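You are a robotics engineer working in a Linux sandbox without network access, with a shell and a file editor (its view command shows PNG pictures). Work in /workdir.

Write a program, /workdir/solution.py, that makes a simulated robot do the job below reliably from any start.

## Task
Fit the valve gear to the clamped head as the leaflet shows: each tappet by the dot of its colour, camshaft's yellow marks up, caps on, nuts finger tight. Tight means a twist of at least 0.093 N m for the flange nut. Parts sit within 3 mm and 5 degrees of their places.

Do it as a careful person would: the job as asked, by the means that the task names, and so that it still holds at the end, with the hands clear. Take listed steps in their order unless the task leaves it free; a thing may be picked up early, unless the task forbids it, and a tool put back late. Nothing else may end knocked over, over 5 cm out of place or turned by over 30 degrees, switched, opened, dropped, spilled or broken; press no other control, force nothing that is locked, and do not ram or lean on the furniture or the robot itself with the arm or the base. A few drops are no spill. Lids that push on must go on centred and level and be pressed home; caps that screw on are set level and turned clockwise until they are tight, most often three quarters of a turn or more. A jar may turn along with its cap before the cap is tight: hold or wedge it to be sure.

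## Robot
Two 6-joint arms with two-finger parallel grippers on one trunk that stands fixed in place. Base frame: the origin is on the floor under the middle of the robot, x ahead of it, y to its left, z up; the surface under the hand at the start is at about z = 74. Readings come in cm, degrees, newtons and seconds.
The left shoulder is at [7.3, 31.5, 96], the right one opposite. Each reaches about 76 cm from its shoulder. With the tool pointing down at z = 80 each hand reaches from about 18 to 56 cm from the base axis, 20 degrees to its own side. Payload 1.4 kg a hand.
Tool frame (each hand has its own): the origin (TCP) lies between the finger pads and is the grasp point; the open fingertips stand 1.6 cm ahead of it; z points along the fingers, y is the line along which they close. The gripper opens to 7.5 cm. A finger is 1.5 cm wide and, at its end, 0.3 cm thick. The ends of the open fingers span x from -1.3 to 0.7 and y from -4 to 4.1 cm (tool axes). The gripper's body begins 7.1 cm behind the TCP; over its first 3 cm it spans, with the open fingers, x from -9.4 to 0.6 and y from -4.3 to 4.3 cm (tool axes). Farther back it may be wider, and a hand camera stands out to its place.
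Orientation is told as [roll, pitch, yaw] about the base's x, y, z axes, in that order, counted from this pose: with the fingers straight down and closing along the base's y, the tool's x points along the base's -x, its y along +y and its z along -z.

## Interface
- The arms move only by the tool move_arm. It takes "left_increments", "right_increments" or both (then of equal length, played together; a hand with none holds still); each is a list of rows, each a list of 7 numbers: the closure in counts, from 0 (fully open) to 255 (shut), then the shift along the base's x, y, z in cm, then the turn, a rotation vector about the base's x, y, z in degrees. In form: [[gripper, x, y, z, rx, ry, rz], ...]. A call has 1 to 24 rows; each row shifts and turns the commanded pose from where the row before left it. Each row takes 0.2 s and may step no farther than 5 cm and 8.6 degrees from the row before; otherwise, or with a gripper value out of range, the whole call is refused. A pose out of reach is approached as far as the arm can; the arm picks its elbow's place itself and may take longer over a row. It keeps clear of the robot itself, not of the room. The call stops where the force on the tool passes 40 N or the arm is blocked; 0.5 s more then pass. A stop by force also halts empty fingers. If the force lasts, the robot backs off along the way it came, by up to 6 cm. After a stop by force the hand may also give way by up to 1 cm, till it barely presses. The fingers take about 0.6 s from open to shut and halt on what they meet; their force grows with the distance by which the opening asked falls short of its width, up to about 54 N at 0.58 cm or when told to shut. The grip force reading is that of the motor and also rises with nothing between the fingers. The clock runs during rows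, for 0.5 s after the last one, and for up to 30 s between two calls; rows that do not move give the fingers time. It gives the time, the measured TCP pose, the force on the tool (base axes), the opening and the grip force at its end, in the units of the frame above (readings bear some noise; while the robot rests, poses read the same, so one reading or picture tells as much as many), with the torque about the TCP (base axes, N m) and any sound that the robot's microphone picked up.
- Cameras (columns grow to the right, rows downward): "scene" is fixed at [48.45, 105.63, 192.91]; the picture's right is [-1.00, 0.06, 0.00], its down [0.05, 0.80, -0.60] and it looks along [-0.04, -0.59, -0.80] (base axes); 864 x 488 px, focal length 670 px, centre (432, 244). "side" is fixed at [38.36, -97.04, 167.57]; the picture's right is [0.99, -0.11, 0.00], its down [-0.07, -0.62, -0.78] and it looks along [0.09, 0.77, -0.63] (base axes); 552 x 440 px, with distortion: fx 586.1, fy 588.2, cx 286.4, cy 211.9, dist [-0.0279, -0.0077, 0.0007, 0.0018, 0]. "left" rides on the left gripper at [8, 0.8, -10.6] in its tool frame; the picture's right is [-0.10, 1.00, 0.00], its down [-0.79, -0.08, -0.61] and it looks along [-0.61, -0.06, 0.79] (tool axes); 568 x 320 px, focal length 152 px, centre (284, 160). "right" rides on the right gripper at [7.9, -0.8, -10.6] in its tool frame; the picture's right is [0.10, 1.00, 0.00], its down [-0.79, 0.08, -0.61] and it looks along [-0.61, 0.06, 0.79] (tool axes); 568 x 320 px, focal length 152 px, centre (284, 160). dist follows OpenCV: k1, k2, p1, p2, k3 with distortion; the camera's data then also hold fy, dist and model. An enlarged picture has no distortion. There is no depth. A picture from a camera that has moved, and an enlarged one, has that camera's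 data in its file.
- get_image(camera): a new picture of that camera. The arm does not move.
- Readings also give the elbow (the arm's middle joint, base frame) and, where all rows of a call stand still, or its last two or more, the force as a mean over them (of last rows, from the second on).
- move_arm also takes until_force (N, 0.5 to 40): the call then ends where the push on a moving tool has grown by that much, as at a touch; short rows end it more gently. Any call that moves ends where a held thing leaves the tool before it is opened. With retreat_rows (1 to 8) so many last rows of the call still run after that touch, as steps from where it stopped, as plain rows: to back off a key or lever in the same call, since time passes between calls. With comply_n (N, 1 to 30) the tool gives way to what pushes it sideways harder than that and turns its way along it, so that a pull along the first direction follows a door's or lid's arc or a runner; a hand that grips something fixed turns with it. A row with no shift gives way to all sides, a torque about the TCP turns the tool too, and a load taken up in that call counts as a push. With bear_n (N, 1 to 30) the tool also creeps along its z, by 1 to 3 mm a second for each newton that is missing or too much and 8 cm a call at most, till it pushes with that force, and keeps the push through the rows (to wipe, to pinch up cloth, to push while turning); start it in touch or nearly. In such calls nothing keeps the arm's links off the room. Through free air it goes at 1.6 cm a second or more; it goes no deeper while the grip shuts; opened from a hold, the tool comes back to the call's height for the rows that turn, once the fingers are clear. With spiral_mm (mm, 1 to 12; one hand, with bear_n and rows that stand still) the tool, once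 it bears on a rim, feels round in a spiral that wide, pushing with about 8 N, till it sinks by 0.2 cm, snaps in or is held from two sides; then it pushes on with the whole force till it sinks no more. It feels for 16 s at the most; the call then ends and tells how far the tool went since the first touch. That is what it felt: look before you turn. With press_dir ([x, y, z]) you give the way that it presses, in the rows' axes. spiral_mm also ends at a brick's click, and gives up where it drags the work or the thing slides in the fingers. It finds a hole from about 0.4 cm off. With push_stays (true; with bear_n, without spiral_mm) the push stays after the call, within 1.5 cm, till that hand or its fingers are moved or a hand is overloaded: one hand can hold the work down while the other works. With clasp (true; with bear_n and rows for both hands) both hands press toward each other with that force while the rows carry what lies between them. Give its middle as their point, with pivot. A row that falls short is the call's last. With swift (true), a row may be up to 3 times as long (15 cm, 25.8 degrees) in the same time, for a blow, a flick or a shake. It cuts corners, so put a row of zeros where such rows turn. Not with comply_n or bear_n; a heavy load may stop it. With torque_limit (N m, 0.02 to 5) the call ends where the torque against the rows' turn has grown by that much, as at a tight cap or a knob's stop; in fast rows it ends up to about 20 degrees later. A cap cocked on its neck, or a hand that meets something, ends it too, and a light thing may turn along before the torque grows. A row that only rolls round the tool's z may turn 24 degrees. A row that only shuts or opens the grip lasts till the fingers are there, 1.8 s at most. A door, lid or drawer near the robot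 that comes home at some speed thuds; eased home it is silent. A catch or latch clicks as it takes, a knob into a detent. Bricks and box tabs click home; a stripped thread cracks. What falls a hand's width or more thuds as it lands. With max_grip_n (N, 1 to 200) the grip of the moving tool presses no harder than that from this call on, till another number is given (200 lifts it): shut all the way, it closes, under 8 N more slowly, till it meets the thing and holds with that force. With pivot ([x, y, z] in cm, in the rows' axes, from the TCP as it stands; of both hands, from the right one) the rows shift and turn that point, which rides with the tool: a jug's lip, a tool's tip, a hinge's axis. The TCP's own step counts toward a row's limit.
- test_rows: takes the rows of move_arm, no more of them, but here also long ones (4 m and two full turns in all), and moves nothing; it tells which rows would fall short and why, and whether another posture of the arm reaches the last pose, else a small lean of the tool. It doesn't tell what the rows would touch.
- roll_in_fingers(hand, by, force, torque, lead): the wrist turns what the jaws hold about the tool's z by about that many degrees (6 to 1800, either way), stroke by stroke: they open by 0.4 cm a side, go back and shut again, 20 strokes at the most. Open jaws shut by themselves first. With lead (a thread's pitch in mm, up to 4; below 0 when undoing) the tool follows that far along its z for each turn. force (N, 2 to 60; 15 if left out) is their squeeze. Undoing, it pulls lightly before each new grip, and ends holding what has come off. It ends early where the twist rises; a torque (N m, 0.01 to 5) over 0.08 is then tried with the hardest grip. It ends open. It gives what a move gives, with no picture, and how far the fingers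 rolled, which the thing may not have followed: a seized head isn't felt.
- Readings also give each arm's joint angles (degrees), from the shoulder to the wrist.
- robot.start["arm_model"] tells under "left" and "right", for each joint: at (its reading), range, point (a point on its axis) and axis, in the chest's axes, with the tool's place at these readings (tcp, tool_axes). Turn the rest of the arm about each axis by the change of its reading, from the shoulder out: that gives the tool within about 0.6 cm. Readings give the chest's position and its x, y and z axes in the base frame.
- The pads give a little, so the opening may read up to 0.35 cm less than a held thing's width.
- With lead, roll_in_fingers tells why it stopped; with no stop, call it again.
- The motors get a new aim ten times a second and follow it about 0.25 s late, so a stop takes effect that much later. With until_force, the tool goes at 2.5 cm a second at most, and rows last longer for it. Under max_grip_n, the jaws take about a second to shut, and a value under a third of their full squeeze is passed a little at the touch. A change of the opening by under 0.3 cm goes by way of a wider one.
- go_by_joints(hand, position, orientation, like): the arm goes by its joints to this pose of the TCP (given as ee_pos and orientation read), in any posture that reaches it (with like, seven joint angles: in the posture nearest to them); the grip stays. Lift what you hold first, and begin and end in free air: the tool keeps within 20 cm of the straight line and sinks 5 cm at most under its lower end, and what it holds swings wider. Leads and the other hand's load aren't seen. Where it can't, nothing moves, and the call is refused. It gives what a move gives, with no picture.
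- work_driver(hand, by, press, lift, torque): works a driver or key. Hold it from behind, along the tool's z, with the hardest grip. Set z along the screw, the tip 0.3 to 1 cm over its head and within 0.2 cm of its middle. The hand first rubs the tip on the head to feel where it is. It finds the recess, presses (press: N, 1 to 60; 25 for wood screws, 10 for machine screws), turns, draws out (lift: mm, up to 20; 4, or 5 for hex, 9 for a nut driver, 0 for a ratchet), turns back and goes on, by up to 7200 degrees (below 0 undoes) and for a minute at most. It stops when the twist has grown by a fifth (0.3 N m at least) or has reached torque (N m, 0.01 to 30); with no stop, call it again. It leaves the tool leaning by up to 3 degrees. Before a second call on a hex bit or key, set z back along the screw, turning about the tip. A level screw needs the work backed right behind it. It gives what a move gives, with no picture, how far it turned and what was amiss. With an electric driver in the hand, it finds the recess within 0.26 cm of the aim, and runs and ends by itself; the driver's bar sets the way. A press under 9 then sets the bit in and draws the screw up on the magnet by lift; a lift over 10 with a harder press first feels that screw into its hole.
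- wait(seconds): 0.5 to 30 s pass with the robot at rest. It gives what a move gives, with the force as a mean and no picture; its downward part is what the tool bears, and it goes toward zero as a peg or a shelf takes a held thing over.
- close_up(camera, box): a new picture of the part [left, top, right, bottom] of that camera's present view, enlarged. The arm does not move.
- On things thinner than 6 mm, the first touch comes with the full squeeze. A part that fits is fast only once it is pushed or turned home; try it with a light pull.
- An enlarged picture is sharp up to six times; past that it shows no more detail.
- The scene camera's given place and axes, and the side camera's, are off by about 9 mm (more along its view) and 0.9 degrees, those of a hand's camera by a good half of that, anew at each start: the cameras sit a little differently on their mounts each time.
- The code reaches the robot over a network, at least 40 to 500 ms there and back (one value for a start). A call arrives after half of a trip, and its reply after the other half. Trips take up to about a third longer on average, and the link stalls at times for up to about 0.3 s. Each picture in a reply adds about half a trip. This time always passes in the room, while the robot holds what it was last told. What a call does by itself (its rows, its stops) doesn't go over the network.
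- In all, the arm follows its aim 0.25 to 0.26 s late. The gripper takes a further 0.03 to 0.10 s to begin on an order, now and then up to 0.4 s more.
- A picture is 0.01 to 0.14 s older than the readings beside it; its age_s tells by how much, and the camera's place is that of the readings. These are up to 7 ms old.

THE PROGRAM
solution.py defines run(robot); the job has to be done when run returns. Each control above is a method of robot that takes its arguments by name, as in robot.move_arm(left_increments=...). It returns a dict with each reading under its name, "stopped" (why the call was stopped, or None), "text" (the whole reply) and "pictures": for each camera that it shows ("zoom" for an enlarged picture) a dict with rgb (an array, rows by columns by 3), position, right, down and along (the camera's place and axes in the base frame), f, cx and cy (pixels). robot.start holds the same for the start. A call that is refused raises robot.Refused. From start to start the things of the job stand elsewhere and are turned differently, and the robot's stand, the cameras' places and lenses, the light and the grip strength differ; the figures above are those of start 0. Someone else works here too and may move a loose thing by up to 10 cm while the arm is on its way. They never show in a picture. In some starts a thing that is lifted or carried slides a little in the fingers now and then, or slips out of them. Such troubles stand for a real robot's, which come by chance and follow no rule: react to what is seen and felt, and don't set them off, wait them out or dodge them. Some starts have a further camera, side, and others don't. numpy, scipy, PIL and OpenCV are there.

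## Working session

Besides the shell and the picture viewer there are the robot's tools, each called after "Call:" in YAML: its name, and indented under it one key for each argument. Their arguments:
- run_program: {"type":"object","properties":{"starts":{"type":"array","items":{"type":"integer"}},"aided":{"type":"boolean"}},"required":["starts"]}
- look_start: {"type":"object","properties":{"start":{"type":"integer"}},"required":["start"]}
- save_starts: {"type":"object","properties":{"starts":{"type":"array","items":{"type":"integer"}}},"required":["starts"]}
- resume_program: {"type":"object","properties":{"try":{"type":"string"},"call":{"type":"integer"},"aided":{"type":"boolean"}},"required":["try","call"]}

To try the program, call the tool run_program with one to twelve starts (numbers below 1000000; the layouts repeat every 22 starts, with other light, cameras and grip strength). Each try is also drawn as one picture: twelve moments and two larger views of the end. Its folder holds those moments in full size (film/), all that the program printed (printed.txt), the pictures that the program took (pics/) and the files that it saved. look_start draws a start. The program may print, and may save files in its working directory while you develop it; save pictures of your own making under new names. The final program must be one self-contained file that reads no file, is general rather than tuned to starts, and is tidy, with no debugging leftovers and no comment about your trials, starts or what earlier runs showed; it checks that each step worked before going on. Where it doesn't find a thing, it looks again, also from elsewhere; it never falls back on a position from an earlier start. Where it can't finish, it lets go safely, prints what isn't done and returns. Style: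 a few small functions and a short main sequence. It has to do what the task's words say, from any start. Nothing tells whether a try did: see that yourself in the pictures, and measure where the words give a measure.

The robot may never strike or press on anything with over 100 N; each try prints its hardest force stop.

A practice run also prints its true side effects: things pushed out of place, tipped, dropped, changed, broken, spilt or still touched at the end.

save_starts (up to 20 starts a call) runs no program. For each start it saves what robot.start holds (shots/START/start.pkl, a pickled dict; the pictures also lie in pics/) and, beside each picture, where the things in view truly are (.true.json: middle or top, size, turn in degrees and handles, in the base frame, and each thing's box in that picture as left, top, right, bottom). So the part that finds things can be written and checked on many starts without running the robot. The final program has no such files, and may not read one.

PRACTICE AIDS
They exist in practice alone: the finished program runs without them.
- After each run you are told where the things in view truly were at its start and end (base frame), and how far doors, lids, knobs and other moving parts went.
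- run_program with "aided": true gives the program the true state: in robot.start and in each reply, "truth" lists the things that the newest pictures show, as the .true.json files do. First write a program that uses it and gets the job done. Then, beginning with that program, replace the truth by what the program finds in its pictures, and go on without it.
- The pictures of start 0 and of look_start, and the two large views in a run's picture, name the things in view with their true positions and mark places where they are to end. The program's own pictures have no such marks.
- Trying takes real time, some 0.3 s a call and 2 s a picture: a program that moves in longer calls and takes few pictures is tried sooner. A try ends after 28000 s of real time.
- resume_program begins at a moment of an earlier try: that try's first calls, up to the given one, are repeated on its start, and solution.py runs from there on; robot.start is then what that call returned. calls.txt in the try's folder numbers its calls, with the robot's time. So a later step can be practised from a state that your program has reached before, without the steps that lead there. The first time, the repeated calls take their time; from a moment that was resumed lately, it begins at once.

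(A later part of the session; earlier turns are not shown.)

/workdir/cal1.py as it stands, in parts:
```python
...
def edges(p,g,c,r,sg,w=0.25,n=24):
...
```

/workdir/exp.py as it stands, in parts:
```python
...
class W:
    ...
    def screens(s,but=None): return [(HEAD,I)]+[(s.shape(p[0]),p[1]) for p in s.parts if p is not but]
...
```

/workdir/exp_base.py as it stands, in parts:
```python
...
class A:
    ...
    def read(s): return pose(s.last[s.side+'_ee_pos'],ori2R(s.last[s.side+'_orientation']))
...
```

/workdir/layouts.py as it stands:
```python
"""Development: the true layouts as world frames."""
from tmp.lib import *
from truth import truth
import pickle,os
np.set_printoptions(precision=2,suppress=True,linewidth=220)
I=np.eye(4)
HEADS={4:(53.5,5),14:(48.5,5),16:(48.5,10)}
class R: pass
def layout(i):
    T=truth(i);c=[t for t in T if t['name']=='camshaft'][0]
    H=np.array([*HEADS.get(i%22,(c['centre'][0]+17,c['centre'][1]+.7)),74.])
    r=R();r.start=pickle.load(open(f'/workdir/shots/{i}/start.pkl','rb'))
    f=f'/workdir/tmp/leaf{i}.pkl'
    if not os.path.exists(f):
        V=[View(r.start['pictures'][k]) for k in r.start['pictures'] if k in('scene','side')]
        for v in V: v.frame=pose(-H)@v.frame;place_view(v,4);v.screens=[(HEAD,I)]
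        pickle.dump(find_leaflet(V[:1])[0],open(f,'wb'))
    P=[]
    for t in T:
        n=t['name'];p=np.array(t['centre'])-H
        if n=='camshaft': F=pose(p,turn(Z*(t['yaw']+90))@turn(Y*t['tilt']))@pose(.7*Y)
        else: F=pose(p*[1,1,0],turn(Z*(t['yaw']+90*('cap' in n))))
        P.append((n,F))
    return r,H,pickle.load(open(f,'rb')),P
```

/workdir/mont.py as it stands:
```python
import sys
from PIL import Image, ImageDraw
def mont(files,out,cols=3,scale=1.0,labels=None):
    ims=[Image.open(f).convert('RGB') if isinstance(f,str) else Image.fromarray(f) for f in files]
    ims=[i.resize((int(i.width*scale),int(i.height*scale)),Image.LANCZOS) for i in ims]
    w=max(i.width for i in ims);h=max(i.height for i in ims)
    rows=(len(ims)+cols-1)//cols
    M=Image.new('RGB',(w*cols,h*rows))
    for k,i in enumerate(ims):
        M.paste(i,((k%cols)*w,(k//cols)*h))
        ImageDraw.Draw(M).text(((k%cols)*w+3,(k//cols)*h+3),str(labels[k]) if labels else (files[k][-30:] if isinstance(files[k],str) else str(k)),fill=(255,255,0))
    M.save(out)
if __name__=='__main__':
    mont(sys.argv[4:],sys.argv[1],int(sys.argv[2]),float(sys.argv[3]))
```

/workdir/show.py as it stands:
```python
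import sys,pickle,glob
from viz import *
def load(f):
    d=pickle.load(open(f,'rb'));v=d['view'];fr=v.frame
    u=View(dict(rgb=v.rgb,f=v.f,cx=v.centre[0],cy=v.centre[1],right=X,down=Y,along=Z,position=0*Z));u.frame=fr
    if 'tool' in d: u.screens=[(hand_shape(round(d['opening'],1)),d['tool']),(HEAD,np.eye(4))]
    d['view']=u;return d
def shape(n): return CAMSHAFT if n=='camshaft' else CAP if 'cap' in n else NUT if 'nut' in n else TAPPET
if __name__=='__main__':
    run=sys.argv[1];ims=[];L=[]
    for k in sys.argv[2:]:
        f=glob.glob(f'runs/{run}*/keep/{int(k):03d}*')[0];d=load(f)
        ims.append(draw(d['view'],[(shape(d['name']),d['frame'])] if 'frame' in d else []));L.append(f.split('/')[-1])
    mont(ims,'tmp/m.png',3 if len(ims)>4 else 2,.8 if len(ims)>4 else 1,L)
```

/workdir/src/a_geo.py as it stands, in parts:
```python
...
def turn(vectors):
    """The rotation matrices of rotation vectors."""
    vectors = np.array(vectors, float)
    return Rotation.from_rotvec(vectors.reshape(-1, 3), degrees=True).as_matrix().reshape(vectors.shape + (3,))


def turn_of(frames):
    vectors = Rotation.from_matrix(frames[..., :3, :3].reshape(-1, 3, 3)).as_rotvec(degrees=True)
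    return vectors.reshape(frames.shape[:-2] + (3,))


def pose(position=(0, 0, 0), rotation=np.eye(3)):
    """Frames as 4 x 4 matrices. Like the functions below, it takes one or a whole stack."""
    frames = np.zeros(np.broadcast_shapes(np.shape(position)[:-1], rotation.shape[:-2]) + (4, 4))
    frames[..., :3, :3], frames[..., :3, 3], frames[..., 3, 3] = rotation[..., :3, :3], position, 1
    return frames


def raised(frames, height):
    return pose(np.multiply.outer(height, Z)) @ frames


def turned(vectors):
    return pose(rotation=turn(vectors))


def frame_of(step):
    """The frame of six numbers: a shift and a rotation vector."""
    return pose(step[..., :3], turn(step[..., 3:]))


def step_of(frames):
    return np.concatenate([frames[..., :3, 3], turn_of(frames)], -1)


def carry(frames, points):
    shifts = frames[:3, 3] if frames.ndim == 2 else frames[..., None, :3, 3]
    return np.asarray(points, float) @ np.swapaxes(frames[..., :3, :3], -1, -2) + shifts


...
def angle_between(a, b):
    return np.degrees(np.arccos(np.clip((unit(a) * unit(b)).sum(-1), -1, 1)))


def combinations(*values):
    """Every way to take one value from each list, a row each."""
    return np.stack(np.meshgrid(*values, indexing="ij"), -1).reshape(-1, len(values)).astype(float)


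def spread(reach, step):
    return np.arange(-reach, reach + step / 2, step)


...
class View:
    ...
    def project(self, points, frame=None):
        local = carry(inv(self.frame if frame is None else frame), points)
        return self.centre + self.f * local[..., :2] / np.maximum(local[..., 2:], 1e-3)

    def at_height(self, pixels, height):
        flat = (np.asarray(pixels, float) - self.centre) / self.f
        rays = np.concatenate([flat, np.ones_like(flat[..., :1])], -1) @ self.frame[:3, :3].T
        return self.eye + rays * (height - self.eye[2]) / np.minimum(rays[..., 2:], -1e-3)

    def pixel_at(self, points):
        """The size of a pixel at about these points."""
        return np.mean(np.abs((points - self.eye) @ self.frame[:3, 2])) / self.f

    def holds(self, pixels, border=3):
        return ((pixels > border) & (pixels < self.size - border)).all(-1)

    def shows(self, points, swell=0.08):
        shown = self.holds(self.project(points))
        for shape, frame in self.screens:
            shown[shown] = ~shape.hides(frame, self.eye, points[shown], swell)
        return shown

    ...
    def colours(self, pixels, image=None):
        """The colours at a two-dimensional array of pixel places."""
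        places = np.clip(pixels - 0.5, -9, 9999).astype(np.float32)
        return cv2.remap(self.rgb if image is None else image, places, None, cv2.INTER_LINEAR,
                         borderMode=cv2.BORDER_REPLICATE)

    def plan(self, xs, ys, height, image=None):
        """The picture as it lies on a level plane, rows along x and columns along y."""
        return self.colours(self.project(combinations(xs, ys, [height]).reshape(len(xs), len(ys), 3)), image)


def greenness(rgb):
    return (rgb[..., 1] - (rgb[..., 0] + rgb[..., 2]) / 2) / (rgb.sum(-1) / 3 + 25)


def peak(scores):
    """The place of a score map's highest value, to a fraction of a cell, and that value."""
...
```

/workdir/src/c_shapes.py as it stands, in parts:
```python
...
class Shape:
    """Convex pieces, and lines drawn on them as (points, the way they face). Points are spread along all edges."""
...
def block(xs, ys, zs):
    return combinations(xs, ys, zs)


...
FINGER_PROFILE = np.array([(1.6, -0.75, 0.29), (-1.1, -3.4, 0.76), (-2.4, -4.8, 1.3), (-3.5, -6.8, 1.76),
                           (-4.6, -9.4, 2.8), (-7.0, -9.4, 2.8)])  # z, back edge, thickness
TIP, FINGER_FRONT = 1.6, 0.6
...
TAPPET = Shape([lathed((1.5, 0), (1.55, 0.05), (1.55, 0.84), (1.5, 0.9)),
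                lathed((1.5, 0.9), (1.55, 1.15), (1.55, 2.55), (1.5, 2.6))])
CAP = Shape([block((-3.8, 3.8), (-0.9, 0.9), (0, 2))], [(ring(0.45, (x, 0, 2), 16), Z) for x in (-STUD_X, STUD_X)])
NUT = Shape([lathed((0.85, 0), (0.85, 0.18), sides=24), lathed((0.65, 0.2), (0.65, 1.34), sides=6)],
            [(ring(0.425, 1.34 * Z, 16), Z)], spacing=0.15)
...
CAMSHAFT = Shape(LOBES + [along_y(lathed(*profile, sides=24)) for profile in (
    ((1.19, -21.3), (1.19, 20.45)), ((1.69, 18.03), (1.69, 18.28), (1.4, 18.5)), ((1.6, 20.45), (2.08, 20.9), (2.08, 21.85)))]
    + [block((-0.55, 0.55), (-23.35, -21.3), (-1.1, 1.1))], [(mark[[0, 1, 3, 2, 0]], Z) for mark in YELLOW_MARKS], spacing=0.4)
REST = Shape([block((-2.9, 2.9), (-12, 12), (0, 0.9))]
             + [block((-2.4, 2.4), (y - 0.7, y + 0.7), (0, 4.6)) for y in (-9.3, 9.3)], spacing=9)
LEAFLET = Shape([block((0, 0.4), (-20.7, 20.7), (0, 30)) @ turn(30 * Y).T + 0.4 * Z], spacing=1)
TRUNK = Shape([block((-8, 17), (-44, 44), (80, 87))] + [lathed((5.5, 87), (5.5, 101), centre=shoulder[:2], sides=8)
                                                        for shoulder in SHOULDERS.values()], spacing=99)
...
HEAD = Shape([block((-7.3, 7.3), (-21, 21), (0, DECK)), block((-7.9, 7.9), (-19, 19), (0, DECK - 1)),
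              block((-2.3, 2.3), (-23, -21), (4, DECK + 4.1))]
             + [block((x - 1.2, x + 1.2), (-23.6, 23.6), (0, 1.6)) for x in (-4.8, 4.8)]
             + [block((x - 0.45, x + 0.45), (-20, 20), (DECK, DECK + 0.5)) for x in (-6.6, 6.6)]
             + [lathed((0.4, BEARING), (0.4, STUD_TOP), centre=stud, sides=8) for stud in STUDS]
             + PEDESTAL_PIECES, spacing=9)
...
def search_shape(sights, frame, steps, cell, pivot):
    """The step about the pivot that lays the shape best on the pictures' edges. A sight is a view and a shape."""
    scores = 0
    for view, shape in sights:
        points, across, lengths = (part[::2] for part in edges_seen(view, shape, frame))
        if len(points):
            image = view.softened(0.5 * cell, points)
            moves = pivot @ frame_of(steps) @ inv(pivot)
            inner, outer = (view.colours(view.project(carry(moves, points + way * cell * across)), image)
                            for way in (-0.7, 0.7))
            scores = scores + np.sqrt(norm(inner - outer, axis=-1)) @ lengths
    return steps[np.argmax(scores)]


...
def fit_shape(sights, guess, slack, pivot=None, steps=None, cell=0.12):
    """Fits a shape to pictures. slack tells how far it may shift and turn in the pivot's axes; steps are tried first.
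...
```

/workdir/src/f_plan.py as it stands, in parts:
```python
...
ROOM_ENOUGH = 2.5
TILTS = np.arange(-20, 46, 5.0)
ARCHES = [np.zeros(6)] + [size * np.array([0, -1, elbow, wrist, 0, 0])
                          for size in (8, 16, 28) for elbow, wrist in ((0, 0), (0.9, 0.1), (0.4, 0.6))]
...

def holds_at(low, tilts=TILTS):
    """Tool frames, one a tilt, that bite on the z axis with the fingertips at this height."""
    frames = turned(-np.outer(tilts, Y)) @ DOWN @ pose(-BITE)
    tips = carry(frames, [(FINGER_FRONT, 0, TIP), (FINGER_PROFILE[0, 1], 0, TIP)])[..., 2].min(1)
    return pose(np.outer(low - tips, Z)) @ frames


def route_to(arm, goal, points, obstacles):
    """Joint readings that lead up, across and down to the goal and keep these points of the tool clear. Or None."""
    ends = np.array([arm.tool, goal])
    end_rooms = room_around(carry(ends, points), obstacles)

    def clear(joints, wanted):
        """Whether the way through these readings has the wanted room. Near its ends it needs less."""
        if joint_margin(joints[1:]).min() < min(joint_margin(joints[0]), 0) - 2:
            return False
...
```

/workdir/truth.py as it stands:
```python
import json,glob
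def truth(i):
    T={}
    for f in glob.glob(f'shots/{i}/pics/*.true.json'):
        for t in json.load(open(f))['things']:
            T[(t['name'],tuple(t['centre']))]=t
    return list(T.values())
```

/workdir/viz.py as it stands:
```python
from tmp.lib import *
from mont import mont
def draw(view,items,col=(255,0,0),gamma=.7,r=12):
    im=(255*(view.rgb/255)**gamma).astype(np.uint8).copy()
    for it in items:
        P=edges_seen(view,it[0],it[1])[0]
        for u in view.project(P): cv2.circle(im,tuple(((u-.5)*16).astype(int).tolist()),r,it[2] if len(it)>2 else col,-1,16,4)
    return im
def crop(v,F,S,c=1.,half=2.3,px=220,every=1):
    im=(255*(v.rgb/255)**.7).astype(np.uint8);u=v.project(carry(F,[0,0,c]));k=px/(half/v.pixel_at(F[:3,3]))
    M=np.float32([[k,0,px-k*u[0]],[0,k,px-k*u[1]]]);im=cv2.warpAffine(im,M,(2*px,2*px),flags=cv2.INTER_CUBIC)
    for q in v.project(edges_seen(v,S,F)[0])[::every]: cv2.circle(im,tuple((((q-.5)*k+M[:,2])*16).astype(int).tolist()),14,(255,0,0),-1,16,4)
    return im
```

```bash
cd /workdir && python3 - <<'E'
s=open('src/c_shapes.py').read()
s=s.replace('''LEAFLET = Shape([block((0, 0.4), (-20.7, 20.7), (0, 30)) @ turn(30 * Y).T + 0.4 * Z], spacing=1)
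''','''SHEET = block((0, 0.4), (-20.7, 20.7), (0, 30)) @ turn(30 * Y).T + 0.4 * Z
LEAFLET = Shape([SHEET], spacing=1)
LEAFLET_STAND = Shape([SHEET, block((0, 19.7), (-20.7, 20.7), (0, 0.4)),
                       np.vstack([block((0, 19), (-14.5, 14.5), [0]), block([13], (-14.5, 14.5), [22])])], spacing=99)
''')
s=s.replace('''REST = Shape([block((-2.9, 2.9), (-12, 12), (0, 0.9))]
             + [block((-2.4, 2.4), (y - 0.7, y + 0.7), (0, 4.6)) for y in (-9.3, 9.3)], spacing=9)
''','''REST_MIDDLE, REST_PLATE, ON_REST = -17 * X, 0.5, 3.95
REST = Shape([block((-2.9, 2.9), (-12, 12), (0, REST_PLATE))]
             + [block((-2.4, 2.4), np.array([8.6, 10]) * end, (0, 4.6)) for end in (-1, 1)]
             + [block((-2.5, 2.5), np.array([10, 11.7]) * end, (0, 1.1)) for end in (-1, 1)], spacing=9)
''')
s=s.replace('''    """The step about the pivot that lays the shape best on the pictures' edges. A sight is a view and a shape."""
    scores = 0
''','''    """The step about the pivot that lays the shape best on the pictures' edges. A sight is a view and a shape."""
    scores = np.zeros(len(steps))
''')
open('src/c_shapes.py','w').write(s)
E
cat > src/e_find.py <<'E'
# ---------------------------------------------------------------- kinds of parts

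def holds_at(low, tilts=np.arange(-20, 46, 5.0), leans=(0,), middle=0.0):
    """Tool frames that bite on the z axis with the fingertips at the height low.

    They tilt about the line along which the fingers close, and lean to its sides about the height middle.
    """
    frames = turned(-np.outer(tilts, Y)) @ DOWN @ pose(-BITE)
    tips = carry(frames, [(FINGER_FRONT, 0, TIP), (FINGER_PROFILE[0, 1], 0, TIP)])[..., 2].min(1)
    return raised(turned(np.outer(leans, X))[:, None] @ raised(frames, low - middle - tips), middle).reshape(-1, 4, 4)


def yaws(angles):
    return turned(np.outer(angles, Z))


class Kind:
    """What the job needs to know about one kind of part.

    It looks the same after each of its turns. It can be fitted in its firm holds; the loose ones only serve to bring
    it to a better place. mouth is its height over its seat where it begins to go in, let_go where it may be let go.
    """

    def __init__(self, name, count, shape, width, period, firm, loose, mouth, let_go, weight=0.0):
        self.name, self.count, self.shape, self.width, self.weight = name, count, shape, width, weight
        self.period, self.turns = period, yaws(np.arange(0, 360, period))
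        self.holds, self.firm = np.vstack([*firm, *loose]), sum(map(len, firm))
        self.mouth, self.let_go, self.height = mouth, let_go, shape.points[:, 2].max()


STEEP = np.arange(0, 46, 7.5)
BLACK, SILVER = (Kind(colour + " tappet", 4, TAPPET, 3.1, 10, [holds_at(1.4)], [holds_at(1.4, STEEP, (-26, -14, 14, 26), 1.9)],
                      mouth=1.7, let_go=0.6) for colour in ("black", "silver"))
CAPS = Kind("cap", 3, CAP, 1.8, 180, [pose(x * X) @ holds_at(0.8) for x in (0, -1.3, 1.3, -2.6, 2.6)],
            [pose(x * X) @ holds_at(0.95, STEEP, (-22, -12, 12, 22), 1.4) for x in (0, -2.6, 2.6)], mouth=2.95, let_go=1.4)
NUTS = Kind("nut", 6, NUT, 1.3, 60, [holds_at(0.55)], [], mouth=0.95, let_go=0)
SHAFT = Kind("camshaft", 1, CAMSHAFT, 3.2, 360,
             [pose(3 * Y, turn(way * 90 * Z)) @ holds_at(-0.8, spread(20, 10) + 5, way * np.array([22, 30])) for way in (-1, 1)],
             [pose(0.7 * Y, turn(way * 90 * Z)) @ holds_at(-0.7, (0, 15, 30), np.arange(0, 360, 15)) for way in (-1, 1)],
             mouth=2.4, let_go=0, weight=12.8)
KINDS = (BLACK, SILVER, SHAFT, CAPS, NUTS)


# ---------------------------------------------------------------- finding things

def find_head(views):
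    """The head's place in the base frame, by the two green strips on its deck, or None."""
    xs, ys = np.arange(20, 80, 0.5), np.arange(-60, 60, 0.5)
    across, along = np.meshgrid(spread(4, 0.5), spread(21, 0.5), indexing="ij")
    strips = ((np.abs(across) < 0.9) & (np.abs(along) > 1.2) & (np.abs(along) < 18)).astype(np.float32)
    found = []
    for view in views:
        green = (greenness(view.plan(xs, ys, BENCH_IN_BASE + DECK)) > 0.18).astype(np.float32)
        at, score = peak(cv2.filter2D(green, -1, (strips - strips.mean()) / strips.sum()))
        if score > 0.15:
            found.append((xs[0] + 0.5 * at[0] - DOTS[0, 0], ys[0] + 0.5 * at[1], BENCH_IN_BASE))
    return np.median(found, axis=0) if found else None


def find_leaflet(views):
    """The frame of the leaflet, which stands behind the head."""
    guess = pose(18 * X)
    steps = combinations(spread(10, 1), spread(16, 1), [0], [0], [0], spread(24, 3))
    sights = [(view, LEAFLET) for view in views]
    frame = guess @ frame_of(search_shape(sights, guess, steps, 1.0, guess))
    return fit_shape(sights, frame, [2, 2, 0, 0, 0, 4], cell=1.0)[0]


def dot_shades(view):
    """How bright each dot is against the green strip beside it; not a number where the view doesn't show both."""
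    beside = DOTS + np.outer(np.tile((1.3, -1.3), 4), Y)
    dots, strips = view.colours(view.project(np.array([DOTS, beside])))
    return np.where(view.shows(DOTS + 0.15 * Z) & (greenness(strips) > 0.15), dots[:, 1] / strips[:, 1], np.nan)


def outline(view, things, swell=0.0):
    """Which pixels show any of these shapes with their frames, grown by swell."""
    mask = np.zeros(view.rgb.shape[:2], np.uint8)
    for shape, frame in things:
        for corners, _ in shape.pieces:
            corners = carry(frame, corners)
            hull = cv2.convexHull(np.clip(view.project(corners), -9999, 9999).astype(np.int32))
            cv2.fillConvexPoly(mask, hull, 1)
            cv2.polylines(mask, [hull], True, 1, int(min(2 * swell / view.pixel_at(corners), 60)) + 1)
    return mask > 0


def bare_bench(view):
    """Which pixels have the bench's blue."""
    red, _, blue = cv2.split(cv2.GaussianBlur(view.rgb, (0, 0), 1.2))
    blueness = (blue - red) / (blue + red + 30)
    bluest = blueness >= min(max(0.06, 0.7 * np.percentile(blueness, 85)), blueness.max())
    return blueness > 0.6 * np.median(blueness[bluest])


def identify(view, blob, bare, covered):
    """The kind and frame of the small part that shows as this blob of pixels, or None."""
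    colour = np.median(view.rgb[blob[:, 1], blob[:, 0]], axis=0)
    tops = view.at_height(blob, 1.7)[:, :2]
    lengthwise = np.linalg.eigh(np.cov(tops.T))[1][:, 1]
    choices = [(NUTS, 0.6, spread(20, 20))] if colour[0] > 1.5 * colour[2] else [(SILVER, 1.5, [0]), (CAPS, 1.5, spread(24, 6))]
    best, least = None, 0.55
    for kind, reach, angles in choices:
        guess = pose(view.at_height(blob.mean(0), 0.7 * kind.height) * (1, 1, 0),
                     turn(np.degrees(np.arctan2(*lengthwise[::-1])) * Z))
        steps = combinations(*[spread(reach, reach / 6)] * 2, [0], [0], [0], angles)
        frame, match = fit_shape([(view, kind.shape)], guess, [1, 1, 0, 0, 0, 10 * (len(angles) > 1)], steps=steps, cell=reach / 6)
        inside, near, around = (outline(view, [(kind.shape, frame)], swell) for swell in (0, 0.25, 0.8))
        around &= ~near & ~covered
        if match > least and view.holds(view.project(carry(frame, kind.shape.points)), 0).mean() > 0.9 and around.any():
            if covered[inside].mean() < 0.6 and bare[inside].mean() < 0.7 and bare[around].mean() > 0.7:
                shade = np.percentile(view.rgb[inside & ~covered, 1], 60) / np.median(view.rgb[around, 1])
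                best, least = (BLACK if kind is SILVER and shade < 0.7 else kind, frame), match
    return best


def spot_parts(view):
    """The kinds and frames of the small parts that stand on the bench and aren't among the view's screens."""
    bare, covered = bare_bench(view), outline(view, view.screens, 0.4)
    strange = cv2.morphologyEx((~bare & ~covered).astype(np.uint8), cv2.MORPH_OPEN, np.ones((3, 3)))
    _, labels, boxes, middles = cv2.connectedComponentsWithStats(strange)
    for label, place in enumerate(view.at_height(middles, 1.0)):
        if label and (np.abs(place[:2]) < (34, 66)).all() and 0.8 < boxes[label, 4] * view.pixel_at(place) ** 2 < 60:
            found = identify(view, np.argwhere(labels == label)[:, ::-1], bare, covered)
            if found:
                yield found


def find_camshaft(view):
    """The camshaft's frame, on its rest or in front of the head, or None."""
    lines = frame_of(combinations(spread(10, 0.3) - 19, [0], [2], [0], [0], spread(30, 1)))
    bare = (bare_bench(view) | outline(view, view.screens + [(REST, pose(REST_MIDDLE))])).astype(np.float32)
    left, middle, right = (view.colours(view.project(carry(lines, block([x], spread(16, 1), [0]))), bare).mean(1)
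                           for x in (-2.7, 0, 2.7))
    on_bench = lines[np.argmax(np.minimum(left, right) + (left + right) / 4 - 1.5 * middle)]
    for axis, reach in ((pose(REST_MIDDLE + ON_REST * Z), 2), (on_bench, 15)):
        steps = combinations(spread(0.9, 0.3), spread(reach, 0.3), [0], [0], [0], spread(1, 1))
        fits = [fit_shape([(view, CAMSHAFT)], axis @ turned(end * Z) @ turned(roll * Y), [1, 9, 0.3, 1, 15, 2], axis, steps, 0.3)
                for end in (0, 180) for roll in range(0, 360, 45)]
        frame, match = max(fits, key=lambda fit: fit[1])
        if match > 0.62:
            return frame
    return None


E
python3 - <<'E'
s=open('/workdir/src/f_plan.py').read()
a=s.index('def holds_at');b=s.index('def route_to')
s=s[:a]+s[b:]
s=s.replace('TILTS = np.arange(-20, 46, 5.0)\n','')
open('/workdir/src/f_plan.py','w').write(s)
E
python3 -c "import dev;dev.load()" && cat > tmp/det.py <<'E'
import sys; sys.path.insert(0,'/workdir')
from layouts import *
import tmp.lib as lib
from show import load
import glob,time
q=lambda a:np.percentile(a,[0,5,25,50,75,95,100],axis=0).T
S={'black':[],'silver':[]}
for d in sorted(glob.glob('/workdir/runs/027_*')):
    st=int(d.split('start')[1]);r,H,_,P=layout(st);L=pickle.load(open(d+'/keep/leaflet.pkl','rb'))[0]
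    known=[(HEAD,I),(REST,pose(-17*X)),(LEAFLET_STAND,L)]+[(CAMSHAFT,F) for n,F in P if n=='camshaft']
    t=time.process_time();found=[];out='';dots=[]
    for f in sorted(glob.glob(d+'/keep/*_deck*')+glob.glob(d+'/keep/*_tile*')):
        if st==3 and 'left' in f: continue
        v=load(f)['view'];v.screens=v.screens+known;dots.append(dot_shades(v))
        if 'deck' in f: continue
        for k,F in spot_parts(v):
            dist,tn,G=min((norm((G-F)[:2,3]),n,G) for n,G in P if n!='camshaft')
            if 'tappet' in k.name and 'tappet' in tn and dist<1.5:
                ins,near,ar=(outline(v,[(TAPPET,F)],s) for s in(0,.25,.8));cov=outline(v,v.screens,.4)
                S[tn.split()[0]].append(np.percentile(v.rgb[ins&~cov,1],[25,40,60])/np.median(v.rgb[ar&~near&~cov,1]))
            new=not any(norm((G-F)[:2,3])<1.6 for _,G in found)
            if k is not NUTS and(dist>1.5 or not tn.endswith(k.name)): print('  WRONG',f[-20:],k.name,F[:2,3],tn,round(dist,1))
            elif k is CAPS and abs((turn_of(inv(G)@F)[2]+90)%180-90)>5: print('  yaw',f[-20:],turn_of(inv(G)@F))
            if new: found.append((k,F));out+=f[-20:].split('/')[-1][1:3]+k.name[0]+' '
    dots=np.array(dots)
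    print(st,[sum(k is K for k,_ in found) for K in KINDS],out,'%.1f'%(time.process_time()-t),'\n   dots',np.nanmin(dots,0),np.nanmedian(dots,0),np.nanmax(dots,0))
for k in S: print(k,q(S[k]))
E
python3 tmp/det.py
```

```text
0 [4, 4, 0, 3, 6] 03n 03n 04n 04n 04n 06s 06b 06b 06s 06b 07s 08c 08c 11s 12b 15n 20c  8.5 
   dots [1.06 0.22 0.23 0.99 1.09 0.24 0.23 1.01] [1.09 0.24 0.28 1.05 1.14 0.28 0.24 1.04] [1.23 0.28 0.31 1.2  1.2  0.31 0.27 1.22]
10 [4, 4, 0, 3, 6] 03c 03n 03c 03n 03n 03n 03n 03n 05s 05b 05s 05s 05b 06b 06s 06b 08c  9.6 
   dots [1.06 0.21 0.25 1.03 1.06 0.25 0.22 1.04] [1.15 0.22 0.26 1.15 1.17 0.27 0.23 1.11] [1.24 0.26 0.29 1.21 1.22 0.3  0.25 1.19]
  WRONG p/006_scene_tile.pkl black tappet [-20.78  30.68] silver tappet 0.0
  WRONG p/007_scene_tile.pkl black tappet [-20.8   30.67] silver tappet 0.0
14 [5, 3, 0, 3, 6] 03n 03n 03c 03n 03c 04n 04n 04n 06b 06b 06s 07s 08c 11b 11s 17b 31b  9.3 
   dots [0.96 0.24 0.24 1.01 0.95 0.25 0.2  1.08] [0.97 0.25 0.27 1.16 0.99 0.28 0.26 1.14] [1.23 0.4  0.41 1.36 1.28 0.37 0.31 1.25]
16 [4, 4, 0, 3, 6] 03n 03n 03c 04n 04c 05s 05b 06s 06b 06b 06s 07b 07s 08c 15n 15n 21n  10.1 
   dots [1.07 0.21 0.23 1.08 1.17 0.25 0.22 1.02] [1.23 0.24 0.27 1.21 1.87 0.27 0.24 1.19] [1.77 0.37 0.4  1.88 1.92 0.33 0.32 1.89]
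18 [4, 4, 0, 3, 6] 03c 03c 03n 03n 03n 03n 04s 07c 17b 17s 18s 22s 22b 29n 30b 30b 34n  9.9 
   dots [1.08 0.21 0.23 1.02 0.95 0.25 0.21 1.14] [1.37 0.33 0.26 1.09 1.13 0.26 0.24 1.34] [1.62 0.44 0.44 2.16 1.18 0.37 0.38 1.55]
  WRONG p/006_scene_tile.pkl silver tappet [-0.15 25.78] black tappet 0.1
  WRONG p/007_scene_tile.pkl silver tappet [-0.15 25.77] black tappet 0.1
  WRONG p/010_scene_tile.pkl silver tappet [-0.15 25.77] black tappet 0.1
  WRONG p/011_scene_tile.pkl silver tappet [-0.14 25.76] black tappet 0.1
3 [3, 5, 0, 3, 6] 03n 03n 03n 03c 03n 04c 05s 05b 06s 06b 06s 06s 07s 07b 09c 14n 37n  7.6 
   dots [1.1  0.21 0.24 1.15 1.06 0.26 0.2  1.15] [1.31 0.24 0.28 1.62 1.53 0.31 0.28 1.2 ] [1.45 0.26 0.33 1.96 1.87 0.34 0.31 1.76]
  WRONG p/011_scene_tile.pkl silver tappet [-1.29 30.01] black tappet 0.0
4 [3, 5, 0, 3, 5] 03n 03c 03c 04n 04n 04c 05n 06b 06s 06s 06b 06s 06b 06s 08n 11s  11.8 
   dots [0.96 0.2  0.23 1.1  1.14 0.26 0.21 1.03] [1.12 0.24 0.27 1.76 1.17 0.33 0.27 1.74] [1.85 0.37 0.39 1.83 1.28 0.35 0.32 1.81]
  WRONG ep/030_left_tile.pkl silver tappet [ 13.9  -35.02] camshaft cap 3.7
7 [4, 5, 0, 3, 6] 03n 03c 04n 04n 04n 04c 04n 04n 06s 06s 06b 06b 07s 08c 10b 11b 11s 30s  8.8 
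   dots [1.07 0.2  0.22 1.08 1.08 0.25 0.2  1.03] [1.08 0.27 0.25 1.17 1.13 0.27 0.23 1.16] [1.2  0.37 0.37 1.38 1.19 0.35 0.32 1.32]
black [[0.15 0.17 0.24 0.3  0.37 0.43 0.69]
 [0.18 0.21 0.29 0.35 0.39 0.6  0.84]
 [0.27 0.3  0.35 0.38 0.45 0.61 0.86]]
silver [[0.55 0.6  0.68 0.82 0.9  1.17 1.65]
 [0.59 0.63 0.78 0.95 1.23 1.64 2.12]
 [0.65 0.9  1.09 1.24 1.47 1.85 2.33]]
```

```bash
cd /workdir && cat > tmp/det3.py <<'E'
import sys; sys.path.insert(0,'/workdir')
from layouts import *
from show import load
from viz import crop
from mont import mont
import glob
ims=[];L=[]
def add(st,k,p,S):
    v=load(glob.glob(f'/workdir/runs/027_start{st}/keep/{k:03d}*')[0])['view']
    if not v.holds(v.project(np.array([*p,1]))): return
    ims.append(crop(v,pose([*p,0]),S,1,4,130,1000));L.append(f'{st} {k}')
add(14,6,(-20.8,30.7),TAPPET);add(3,6,(-.15,25.8),TAPPET);add(4,11,(-1.3,30),TAPPET);add(7,30,(13.9,-35),TAPPET)
for k in range(3,41):
    try: add(4,k,(-3,-24.5),NUT)
    except Exception as e: pass
mont(ims,'/workdir/tmp/m.png',6,1,L)
S={'black':[],'silver':[]}
for d in sorted(glob.glob('/workdir/runs/027_*')):
    st=int(d.split('start')[1]);r,H,_,P=layout(st);Lf=pickle.load(open(d+'/keep/leaflet.pkl','rb'))[0]
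    known=[(HEAD,I),(REST,pose(-17*X)),(LEAFLET_STAND,Lf)]+[(CAMSHAFT,F) for n,F in P if n=='camshaft']
    for f in sorted(glob.glob(d+'/keep/*_tile*')):
        if st==3 and 'left' in f: continue
        v=load(f)['view'];v.screens=v.screens+known
        for k,F in spot_parts(v):
            dist,tn,G=min((norm((G-F)[:2,3]),n,G) for n,G in P if n!='camshaft')
            if 'tappet' in k.name and 'tappet' in tn and dist<1.5:
                ins,near,ar=(outline(v,[(TAPPET,F)],s) for s in(0,.25,.8));cov=outline(v,v.screens,.4)
                g=v.rgb[ins&~cov,1];b=np.median(v.rgb[ar&~near&~cov,1]);bb=np.median(v.rgb[bare_bench(v),1])
                S[tn.split()[0]].append([*np.percentile(g,[5,10,90])/b,g.mean()/b,np.exp(np.log(g+1).mean())/b,np.sqrt(np.prod(np.percentile(g,[10,90])))/b,np.sqrt(np.prod(np.percentile(g,[10,90])))/bb])
for k in S: print(k,np.percentile(S[k],[0,2,10,50,90,98,100],axis=0).T)
E
python3 tmp/det3.py
```

```text
black [[0.11 0.12 0.14 0.23 0.33 0.36 0.41]
 [0.13 0.14 0.15 0.25 0.36 0.4  0.42]
 [0.4  0.4  0.47 0.59 0.72 0.88 0.89]
 [0.29 0.3  0.33 0.4  0.49 0.68 0.71]
 [0.26 0.26 0.3  0.38 0.48 0.65 0.66]
 [0.24 0.24 0.28 0.39 0.48 0.52 0.55]
 [0.19 0.23 0.26 0.34 0.4  0.43 0.48]]
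silver [[0.43 0.45 0.5  0.67 0.76 0.84 0.97]
 [0.5  0.52 0.55 0.71 0.81 0.97 1.06]
 [0.97 0.99 1.09 1.28 1.75 2.41 3.12]
 [0.77 0.82 0.88 1.06 1.34 1.69 1.98]
 [0.75 0.77 0.85 1.02 1.29 1.55 1.81]
 [0.73 0.78 0.82 0.94 1.14 1.36 1.82]
 [0.68 0.71 0.76 0.84 0.93 1.   1.05]]
```

View /workdir/tmp/m.png

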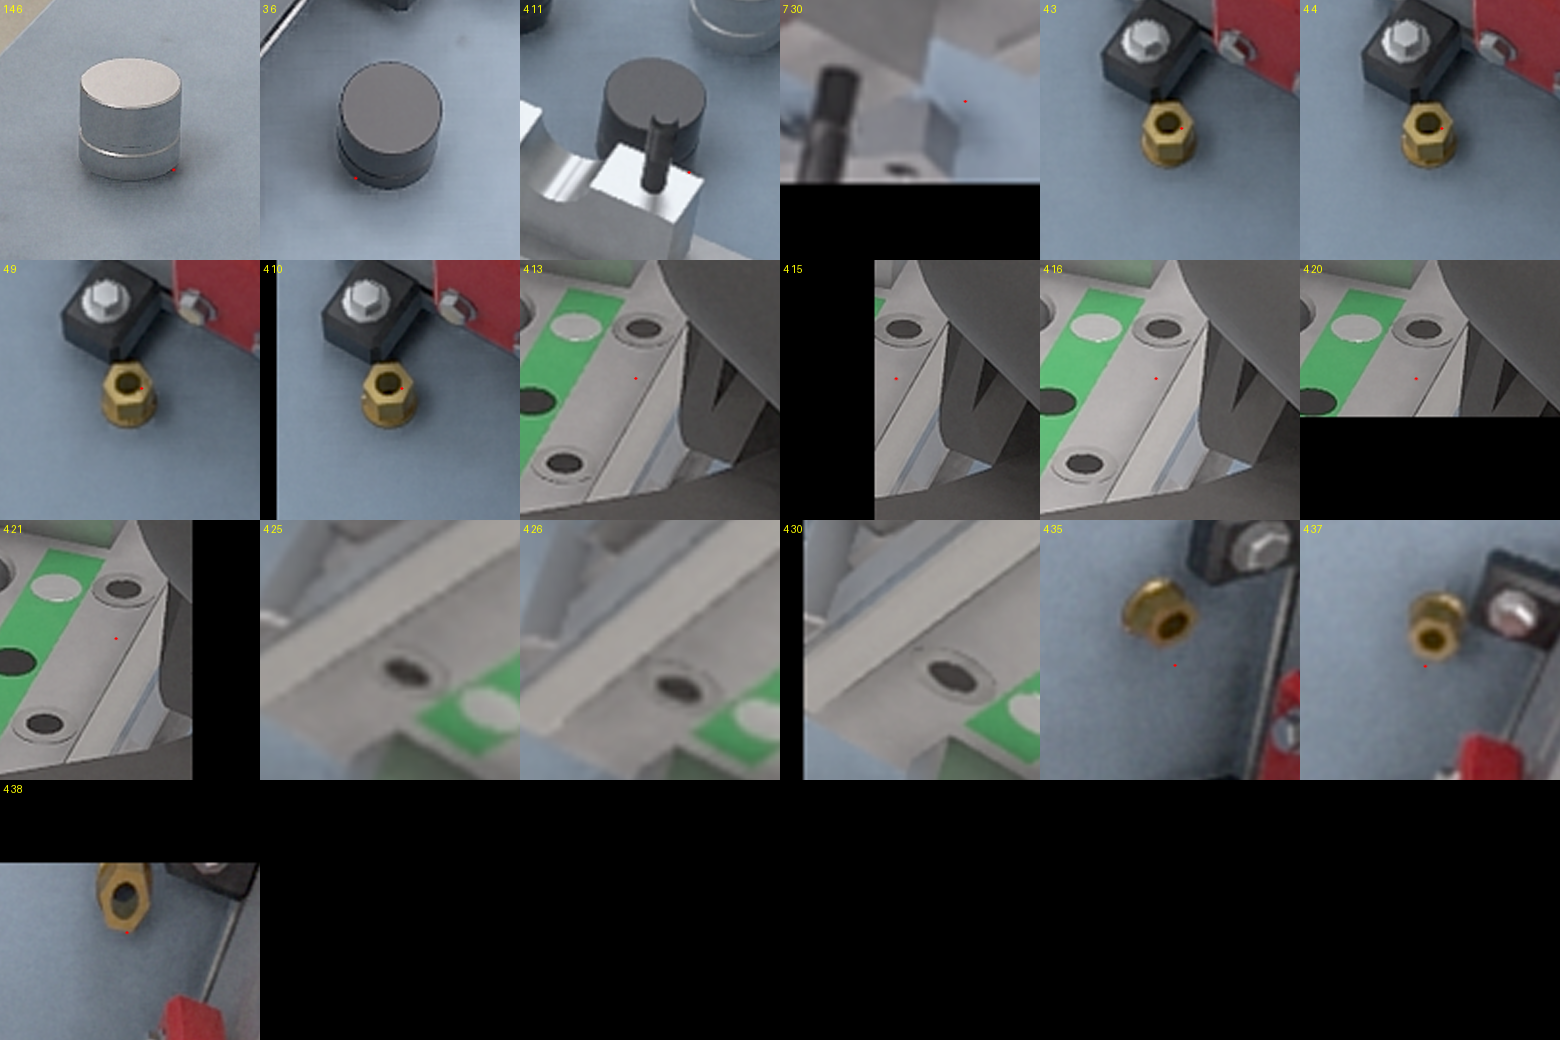

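```bash
cd /workdir && python3 - <<'E'
s=open('src/e_find.py').read()
a=s.index('def bare_bench');b=s.index('def find_camshaft')
s=s[:a]+'''def bench_and_brass(view):
    """Which pixels have the bench's blue, and which the yellow of the nuts and the camshaft's marks."""
    red, _, blue = cv2.split(cv2.GaussianBlur(view.rgb, (0, 0), 1.2))
    blueness = (blue - red) / (blue + red + 30)
    bench = np.median(blueness[blueness >= min(max(0.06, 0.7 * np.percentile(blueness, 85)), blueness.max())])
    return blueness > 0.6 * bench, blueness < bench - 0.37


def tappet_kind(view, frame):
    """A tappet's top may glare and its side mirrors the bench, so its darkest and brightest spots are taken together."""
    own = view.rgb[outline(view, [(TAPPET, frame)]) & ~outline(view, view.screens, 0.2), 1]
    if not len(own):
        return None
    shade = np.sqrt(np.percentile(own, (10, 90)).prod()) / np.median(view.rgb[bench_and_brass(view)[0], 1])
    return BLACK if shade < 0.58 else SILVER


def identify(view, blob, kinds, own_colour, covered):
    """The kind and frame of the part that shows as this blob of pixels, or None."""
    lengthwise = np.linalg.eigh(np.cov(view.at_height(blob, 1.7)[:, :2].T))[1][:, 1]
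    best, least = None, 0.55
    for kind in kinds:
        guess = pose(view.at_height(blob.mean(0), 0.7 * kind.height) * (1, 1, 0),
                     turn(np.degrees(np.arctan2(*lengthwise[::-1])) * Z))
        reach, swivel = 0.6 * kind.height, 24 * (kind.shape is not TAPPET)
        steps = combinations(*[spread(reach, reach / 6)] * 2, [0], [0], [0], spread(swivel, 6))
        frame, match = fit_shape([(view, kind.shape)], guess, [1, 1, 0, 0, 0, swivel], steps=steps, cell=reach / 6)
        points = carry(frame, kind.shape.points)
        if match > least and view.holds(view.project(points), 0).mean() > 0.9 and view.shows(points).mean() > 0.5:
            inside, near, around = (outline(view, [(kind.shape, frame)], swell) for swell in (0, 0.25, 0.8))
            around &= ~near & ~covered
            if own_colour[inside].mean() > 0.3 and own_colour[around].sum() < 0.3 * around.sum():
                best, least = (kind is SILVER and tappet_kind(view, frame) or kind, frame), match
    return best


def spot_parts(view):
    """The kinds and frames of the small parts that stand on the bench and aren't among the view's screens."""
    (bench, brass), covered = bench_and_brass(view), outline(view, view.screens, 0.4)
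    for kinds, own_colour, blobs in (([NUTS], brass, brass), ([SILVER, CAPS], ~bench & ~brass, ~bench & ~brass & ~covered)):
        blobs = cv2.morphologyEx(blobs.astype(np.uint8), cv2.MORPH_OPEN, np.ones((3, 3)))
        _, labels, boxes, middles = cv2.connectedComponentsWithStats(blobs)
        for label, place in enumerate(view.at_height(middles, 1.0)):
            pixel = view.pixel_at(place)
            clear = label and pixel < 0.16 and angle_between(view.eye - place, Z) < 62 and (np.abs(place[:2]) < (34, 66)).all()
            if clear and 0.3 < boxes[label, 4] * (pixel / kinds[0].height) ** 2 < 6:
                found = identify(view, np.argwhere(labels == label)[:, ::-1], kinds, own_colour, covered)
                if found:
                    yield found


'''+s[b:]
s=s.replace("(bare_bench(view) | outline","(bench_and_brass(view)[0] | outline")
open('src/e_find.py','w').write(s)
s=open('tmp/det.py').read()
s=s.replace("            if 'tappet' in k.name and 'tappet' in tn and dist<1.5:\n","            if 0:\n").replace("for k in S: print(k,q(S[k]))","").replace(",'\\n   dots',np.nanmin(dots,0),np.nanmedian(dots,0),np.nanmax(dots,0)","")
open('tmp/det.py','w').write(s)
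E
python3 -c "import dev;dev.load()" && python3 tmp/det.py && cat > tmp/cam.py <<'E'
import sys; sys.path.insert(0,'/workdir')
from layouts import *
from show import load
import glob,time
for d in sorted(glob.glob('/workdir/runs/027_*')):
    st=int(d.split('start')[1]);r,H,_,P=layout(st);L=pickle.load(open(d+'/keep/leaflet.pkl','rb'))[0]
    G=[F for n,F in P if n=='camshaft'][0];print(st,step_of(G))
    for f in sorted(glob.glob(d+'/keep/*_tile*')):
        D=load(f)
        if tuple(D['tile'])!=(-14,0,0): continue
        v=D['view'];v.screens=v.screens+[(HEAD,I),(LEAFLET_STAND,L)];t=time.process_time()
        F=find_camshaft(v);print('   ',f[-20:],None if F is None else (step_of(inv(G)@F),round(fit_shape([(v,CAMSHAFT)],F,[.1]*6)[1],2)),'%.1f'%(time.process_time()-t))
E
python3 tmp/cam.py
```

```text
0 [4, 4, 0, 3, 6] 03n 03n 04n 04n 04n 06s 06b 06b 06s 06b 07s 08c 08c 11s 12b 15n 20c  9.0
10 [4, 4, 0, 3, 6] 03n 03n 03n 03n 03n 03n 03c 03c 05s 05b 05s 05s 05b 06b 06s 06b 08c  11.5
  WRONG p/037_right_tile.pkl cap [-18.59 -11.77] flange nut 13.3
14 [4, 4, 0, 4, 6] 03n 03n 03n 03n 03c 03c 04n 04n 06s 06s 07s 08c 11b 11s 17b 18b 31b 37c  10.3
16 [4, 4, 0, 3, 6] 03n 03n 03n 03n 03n 03c 04n 04c 05s 05b 06s 06b 06b 06s 07b 07s 08c  11.9
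18 [4, 4, 0, 3, 6] 03n 03n 03n 03n 03n 03c 03c 04s 07c 15n 17b 17s 18s 22s 22b 30b 30b  10.0
3 [4, 4, 0, 3, 6] 03n 03n 03n 03n 03c 04c 05s 05b 06s 06b 06b 06s 07s 07b 14n 19c 34n  8.7
  WRONG ep/032_left_tile.pkl cap [21.91 20.36] silver tappet 15.8
  WRONG p/035_right_tile.pkl black tappet [ -4.3  -23.52] flange nut 1.6
4 [4, 4, 0, 4, 6] 03n 03n 03n 03n 03n 03c 03c 04n 04c 06b 06s 06s 06b 06s 06b 06b 06s 32c  12.1
7 [4, 4, 0, 3, 6] 03n 03n 03n 03n 03c 04n 04n 04c 06s 06s 06b 06b 07s 08c 10b 11b 11s  9.6
0 [-17.    0.    3.9   0.    0.    0. ]
    p/005_scene_tile.pkl (array([-0.  , -0.04, -0.01,  0.07, -1.42, -0.  ]), np.float64(0.84)) 0.8
    ep/017_side_tile.pkl (array([ 0.01,  0.22, -0.13,  0.1 ,  0.02,  0.01]), np.float64(0.85)) 1.0
    ep/029_left_tile.pkl (array([-0.1 , -0.  , -0.13,  0.01,  0.64, -0.17]), np.float64(0.81)) 1.3
    p/039_right_tile.pkl (array([-0.23, -0.23, -0.09, -0.28, -0.82,  0.01]), np.float64(0.8)) 1.3
10 [-17.    0.    3.9   0.    0.    0. ]
    p/005_scene_tile.pkl (array([ 0.04, -0.02, -0.22, -0.49,  0.78, -0.1 ]), np.float64(0.75)) 1.1
    ep/017_side_tile.pkl (array([ 0.01, -0.04,  0.05, -0.02,  0.66,  0.03]), np.float64(0.86)) 0.9
    ep/029_left_tile.pkl (array([-0.06,  0.19, -0.11,  0.27,  0.74,  0.04]), np.float64(0.8)) 1.2
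    p/039_right_tile.pkl (array([-0.05,  0.01, -0.08,  0.26,  1.12,  0.2 ]), np.float64(0.74)) 1.3
14 [-22.41  -1.     2.    -1.56   0.01 178.99]
    p/005_scene_tile.pkl (array([-0.01, -0.01, -0.  ,  0.38, -1.69, -0.26]), np.float64(0.83)) 4.1
    ep/017_side_tile.pkl (array([ -0.05,  -9.44,   0.11,   0.44, 177.5 ,   0.47]), np.float64(0.63)) 4.6
    ep/029_left_tile.pkl (array([ -0.09,  -0.1 ,  -0.11,  -3.82,   0.54, 179.7 ]), np.float64(0.71)) 3.6
    p/039_right_tile.pkl (array([-0.01,  0.14,  0.1 ,  0.84,  0.91, -0.13]), np.float64(0.81)) 3.7
16 [-23.03  -7.1    2.     0.05   1.    -6.  ]
    p/005_scene_tile.pkl None 4.6
    ep/017_side_tile.pkl (array([ 0.03, -0.07,  0.14,  0.12, -2.59,  0.15]), np.float64(0.8)) 2.4
    ep/029_left_tile.pkl (array([ -0.03,   9.49,  -0.14, 179.8 ,  -0.34,   2.74]), np.float64(0.64)) 4.4
    p/039_right_tile.pkl (array([-0.03,  0.12, -0.07,  0.28, -1.72,  0.22]), np.float64(0.74)) 3.7
18 [-17.    0.    3.9   0.    0.    0. ]
    p/004_scene_tile.pkl (array([ 0.  ,  0.03, -0.07, -0.21, -0.59, -0.16]), np.float64(0.72)) 1.1
    ep/016_side_tile.pkl (array([-0.21,  0.31, -0.3 ,  0.19,  1.41, -0.1 ]), np.float64(0.85)) 1.0
    ep/028_left_tile.pkl (array([ 0.  , -0.1 , -0.04, -0.06,  0.43, -0.02]), np.float64(0.87)) 1.0
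    p/038_right_tile.pkl (array([-0.11, -0.08, -0.25, -0.15,  0.83,  0.13]), np.float64(0.82)) 1.4
3 [-17.    0.    3.9   0.    0.    0. ]
    p/005_scene_tile.pkl (array([ 0.  ,  0.01,  0.08,  0.18,  0.63, -0.09]), np.float64(0.8)) 1.1
    ep/016_side_tile.pkl (array([ 0.05, -0.16, -0.17, -0.11,  0.87, -0.04]), np.float64(0.85)) 1.0
    ep/028_left_tile.pkl None 2.6
    p/038_right_tile.pkl (array([-0.1 , -0.15, -0.24,  0.04,  1.06,  0.15]), np.float64(0.78)) 1.2
4 [-25.13   4.8    2.     4.76  90.91  -4.68]
    p/005_scene_tile.pkl None 4.2
    ep/017_side_tile.pkl None 4.4
    ep/029_left_tile.pkl None 5.1
    p/039_right_tile.pkl (array([  0.14,   0.11,  -0.12,  -1.04, 177.98,  -0.13]), np.float64(0.77)) 3.4
7 [-17.   -0.    3.9   0.    0.    0. ]
    p/005_scene_tile.pkl (array([-0.15,  0.28, -0.2 ,  0.15,  0.89, -0.07]), np.float64(0.82)) 0.9
    ep/017_side_tile.pkl None 4.6
    ep/029_left_tile.pkl (array([-0.05,  0.09, -0.08, -0.03,  1.53, -0.16]), np.float64(0.82)) 1.4
    p/039_right_tile.pkl (array([ 0.01, -0.15, -0.08, -0.02,  1.06,  0.  ]), np.float64(0.77)) 1.1
```

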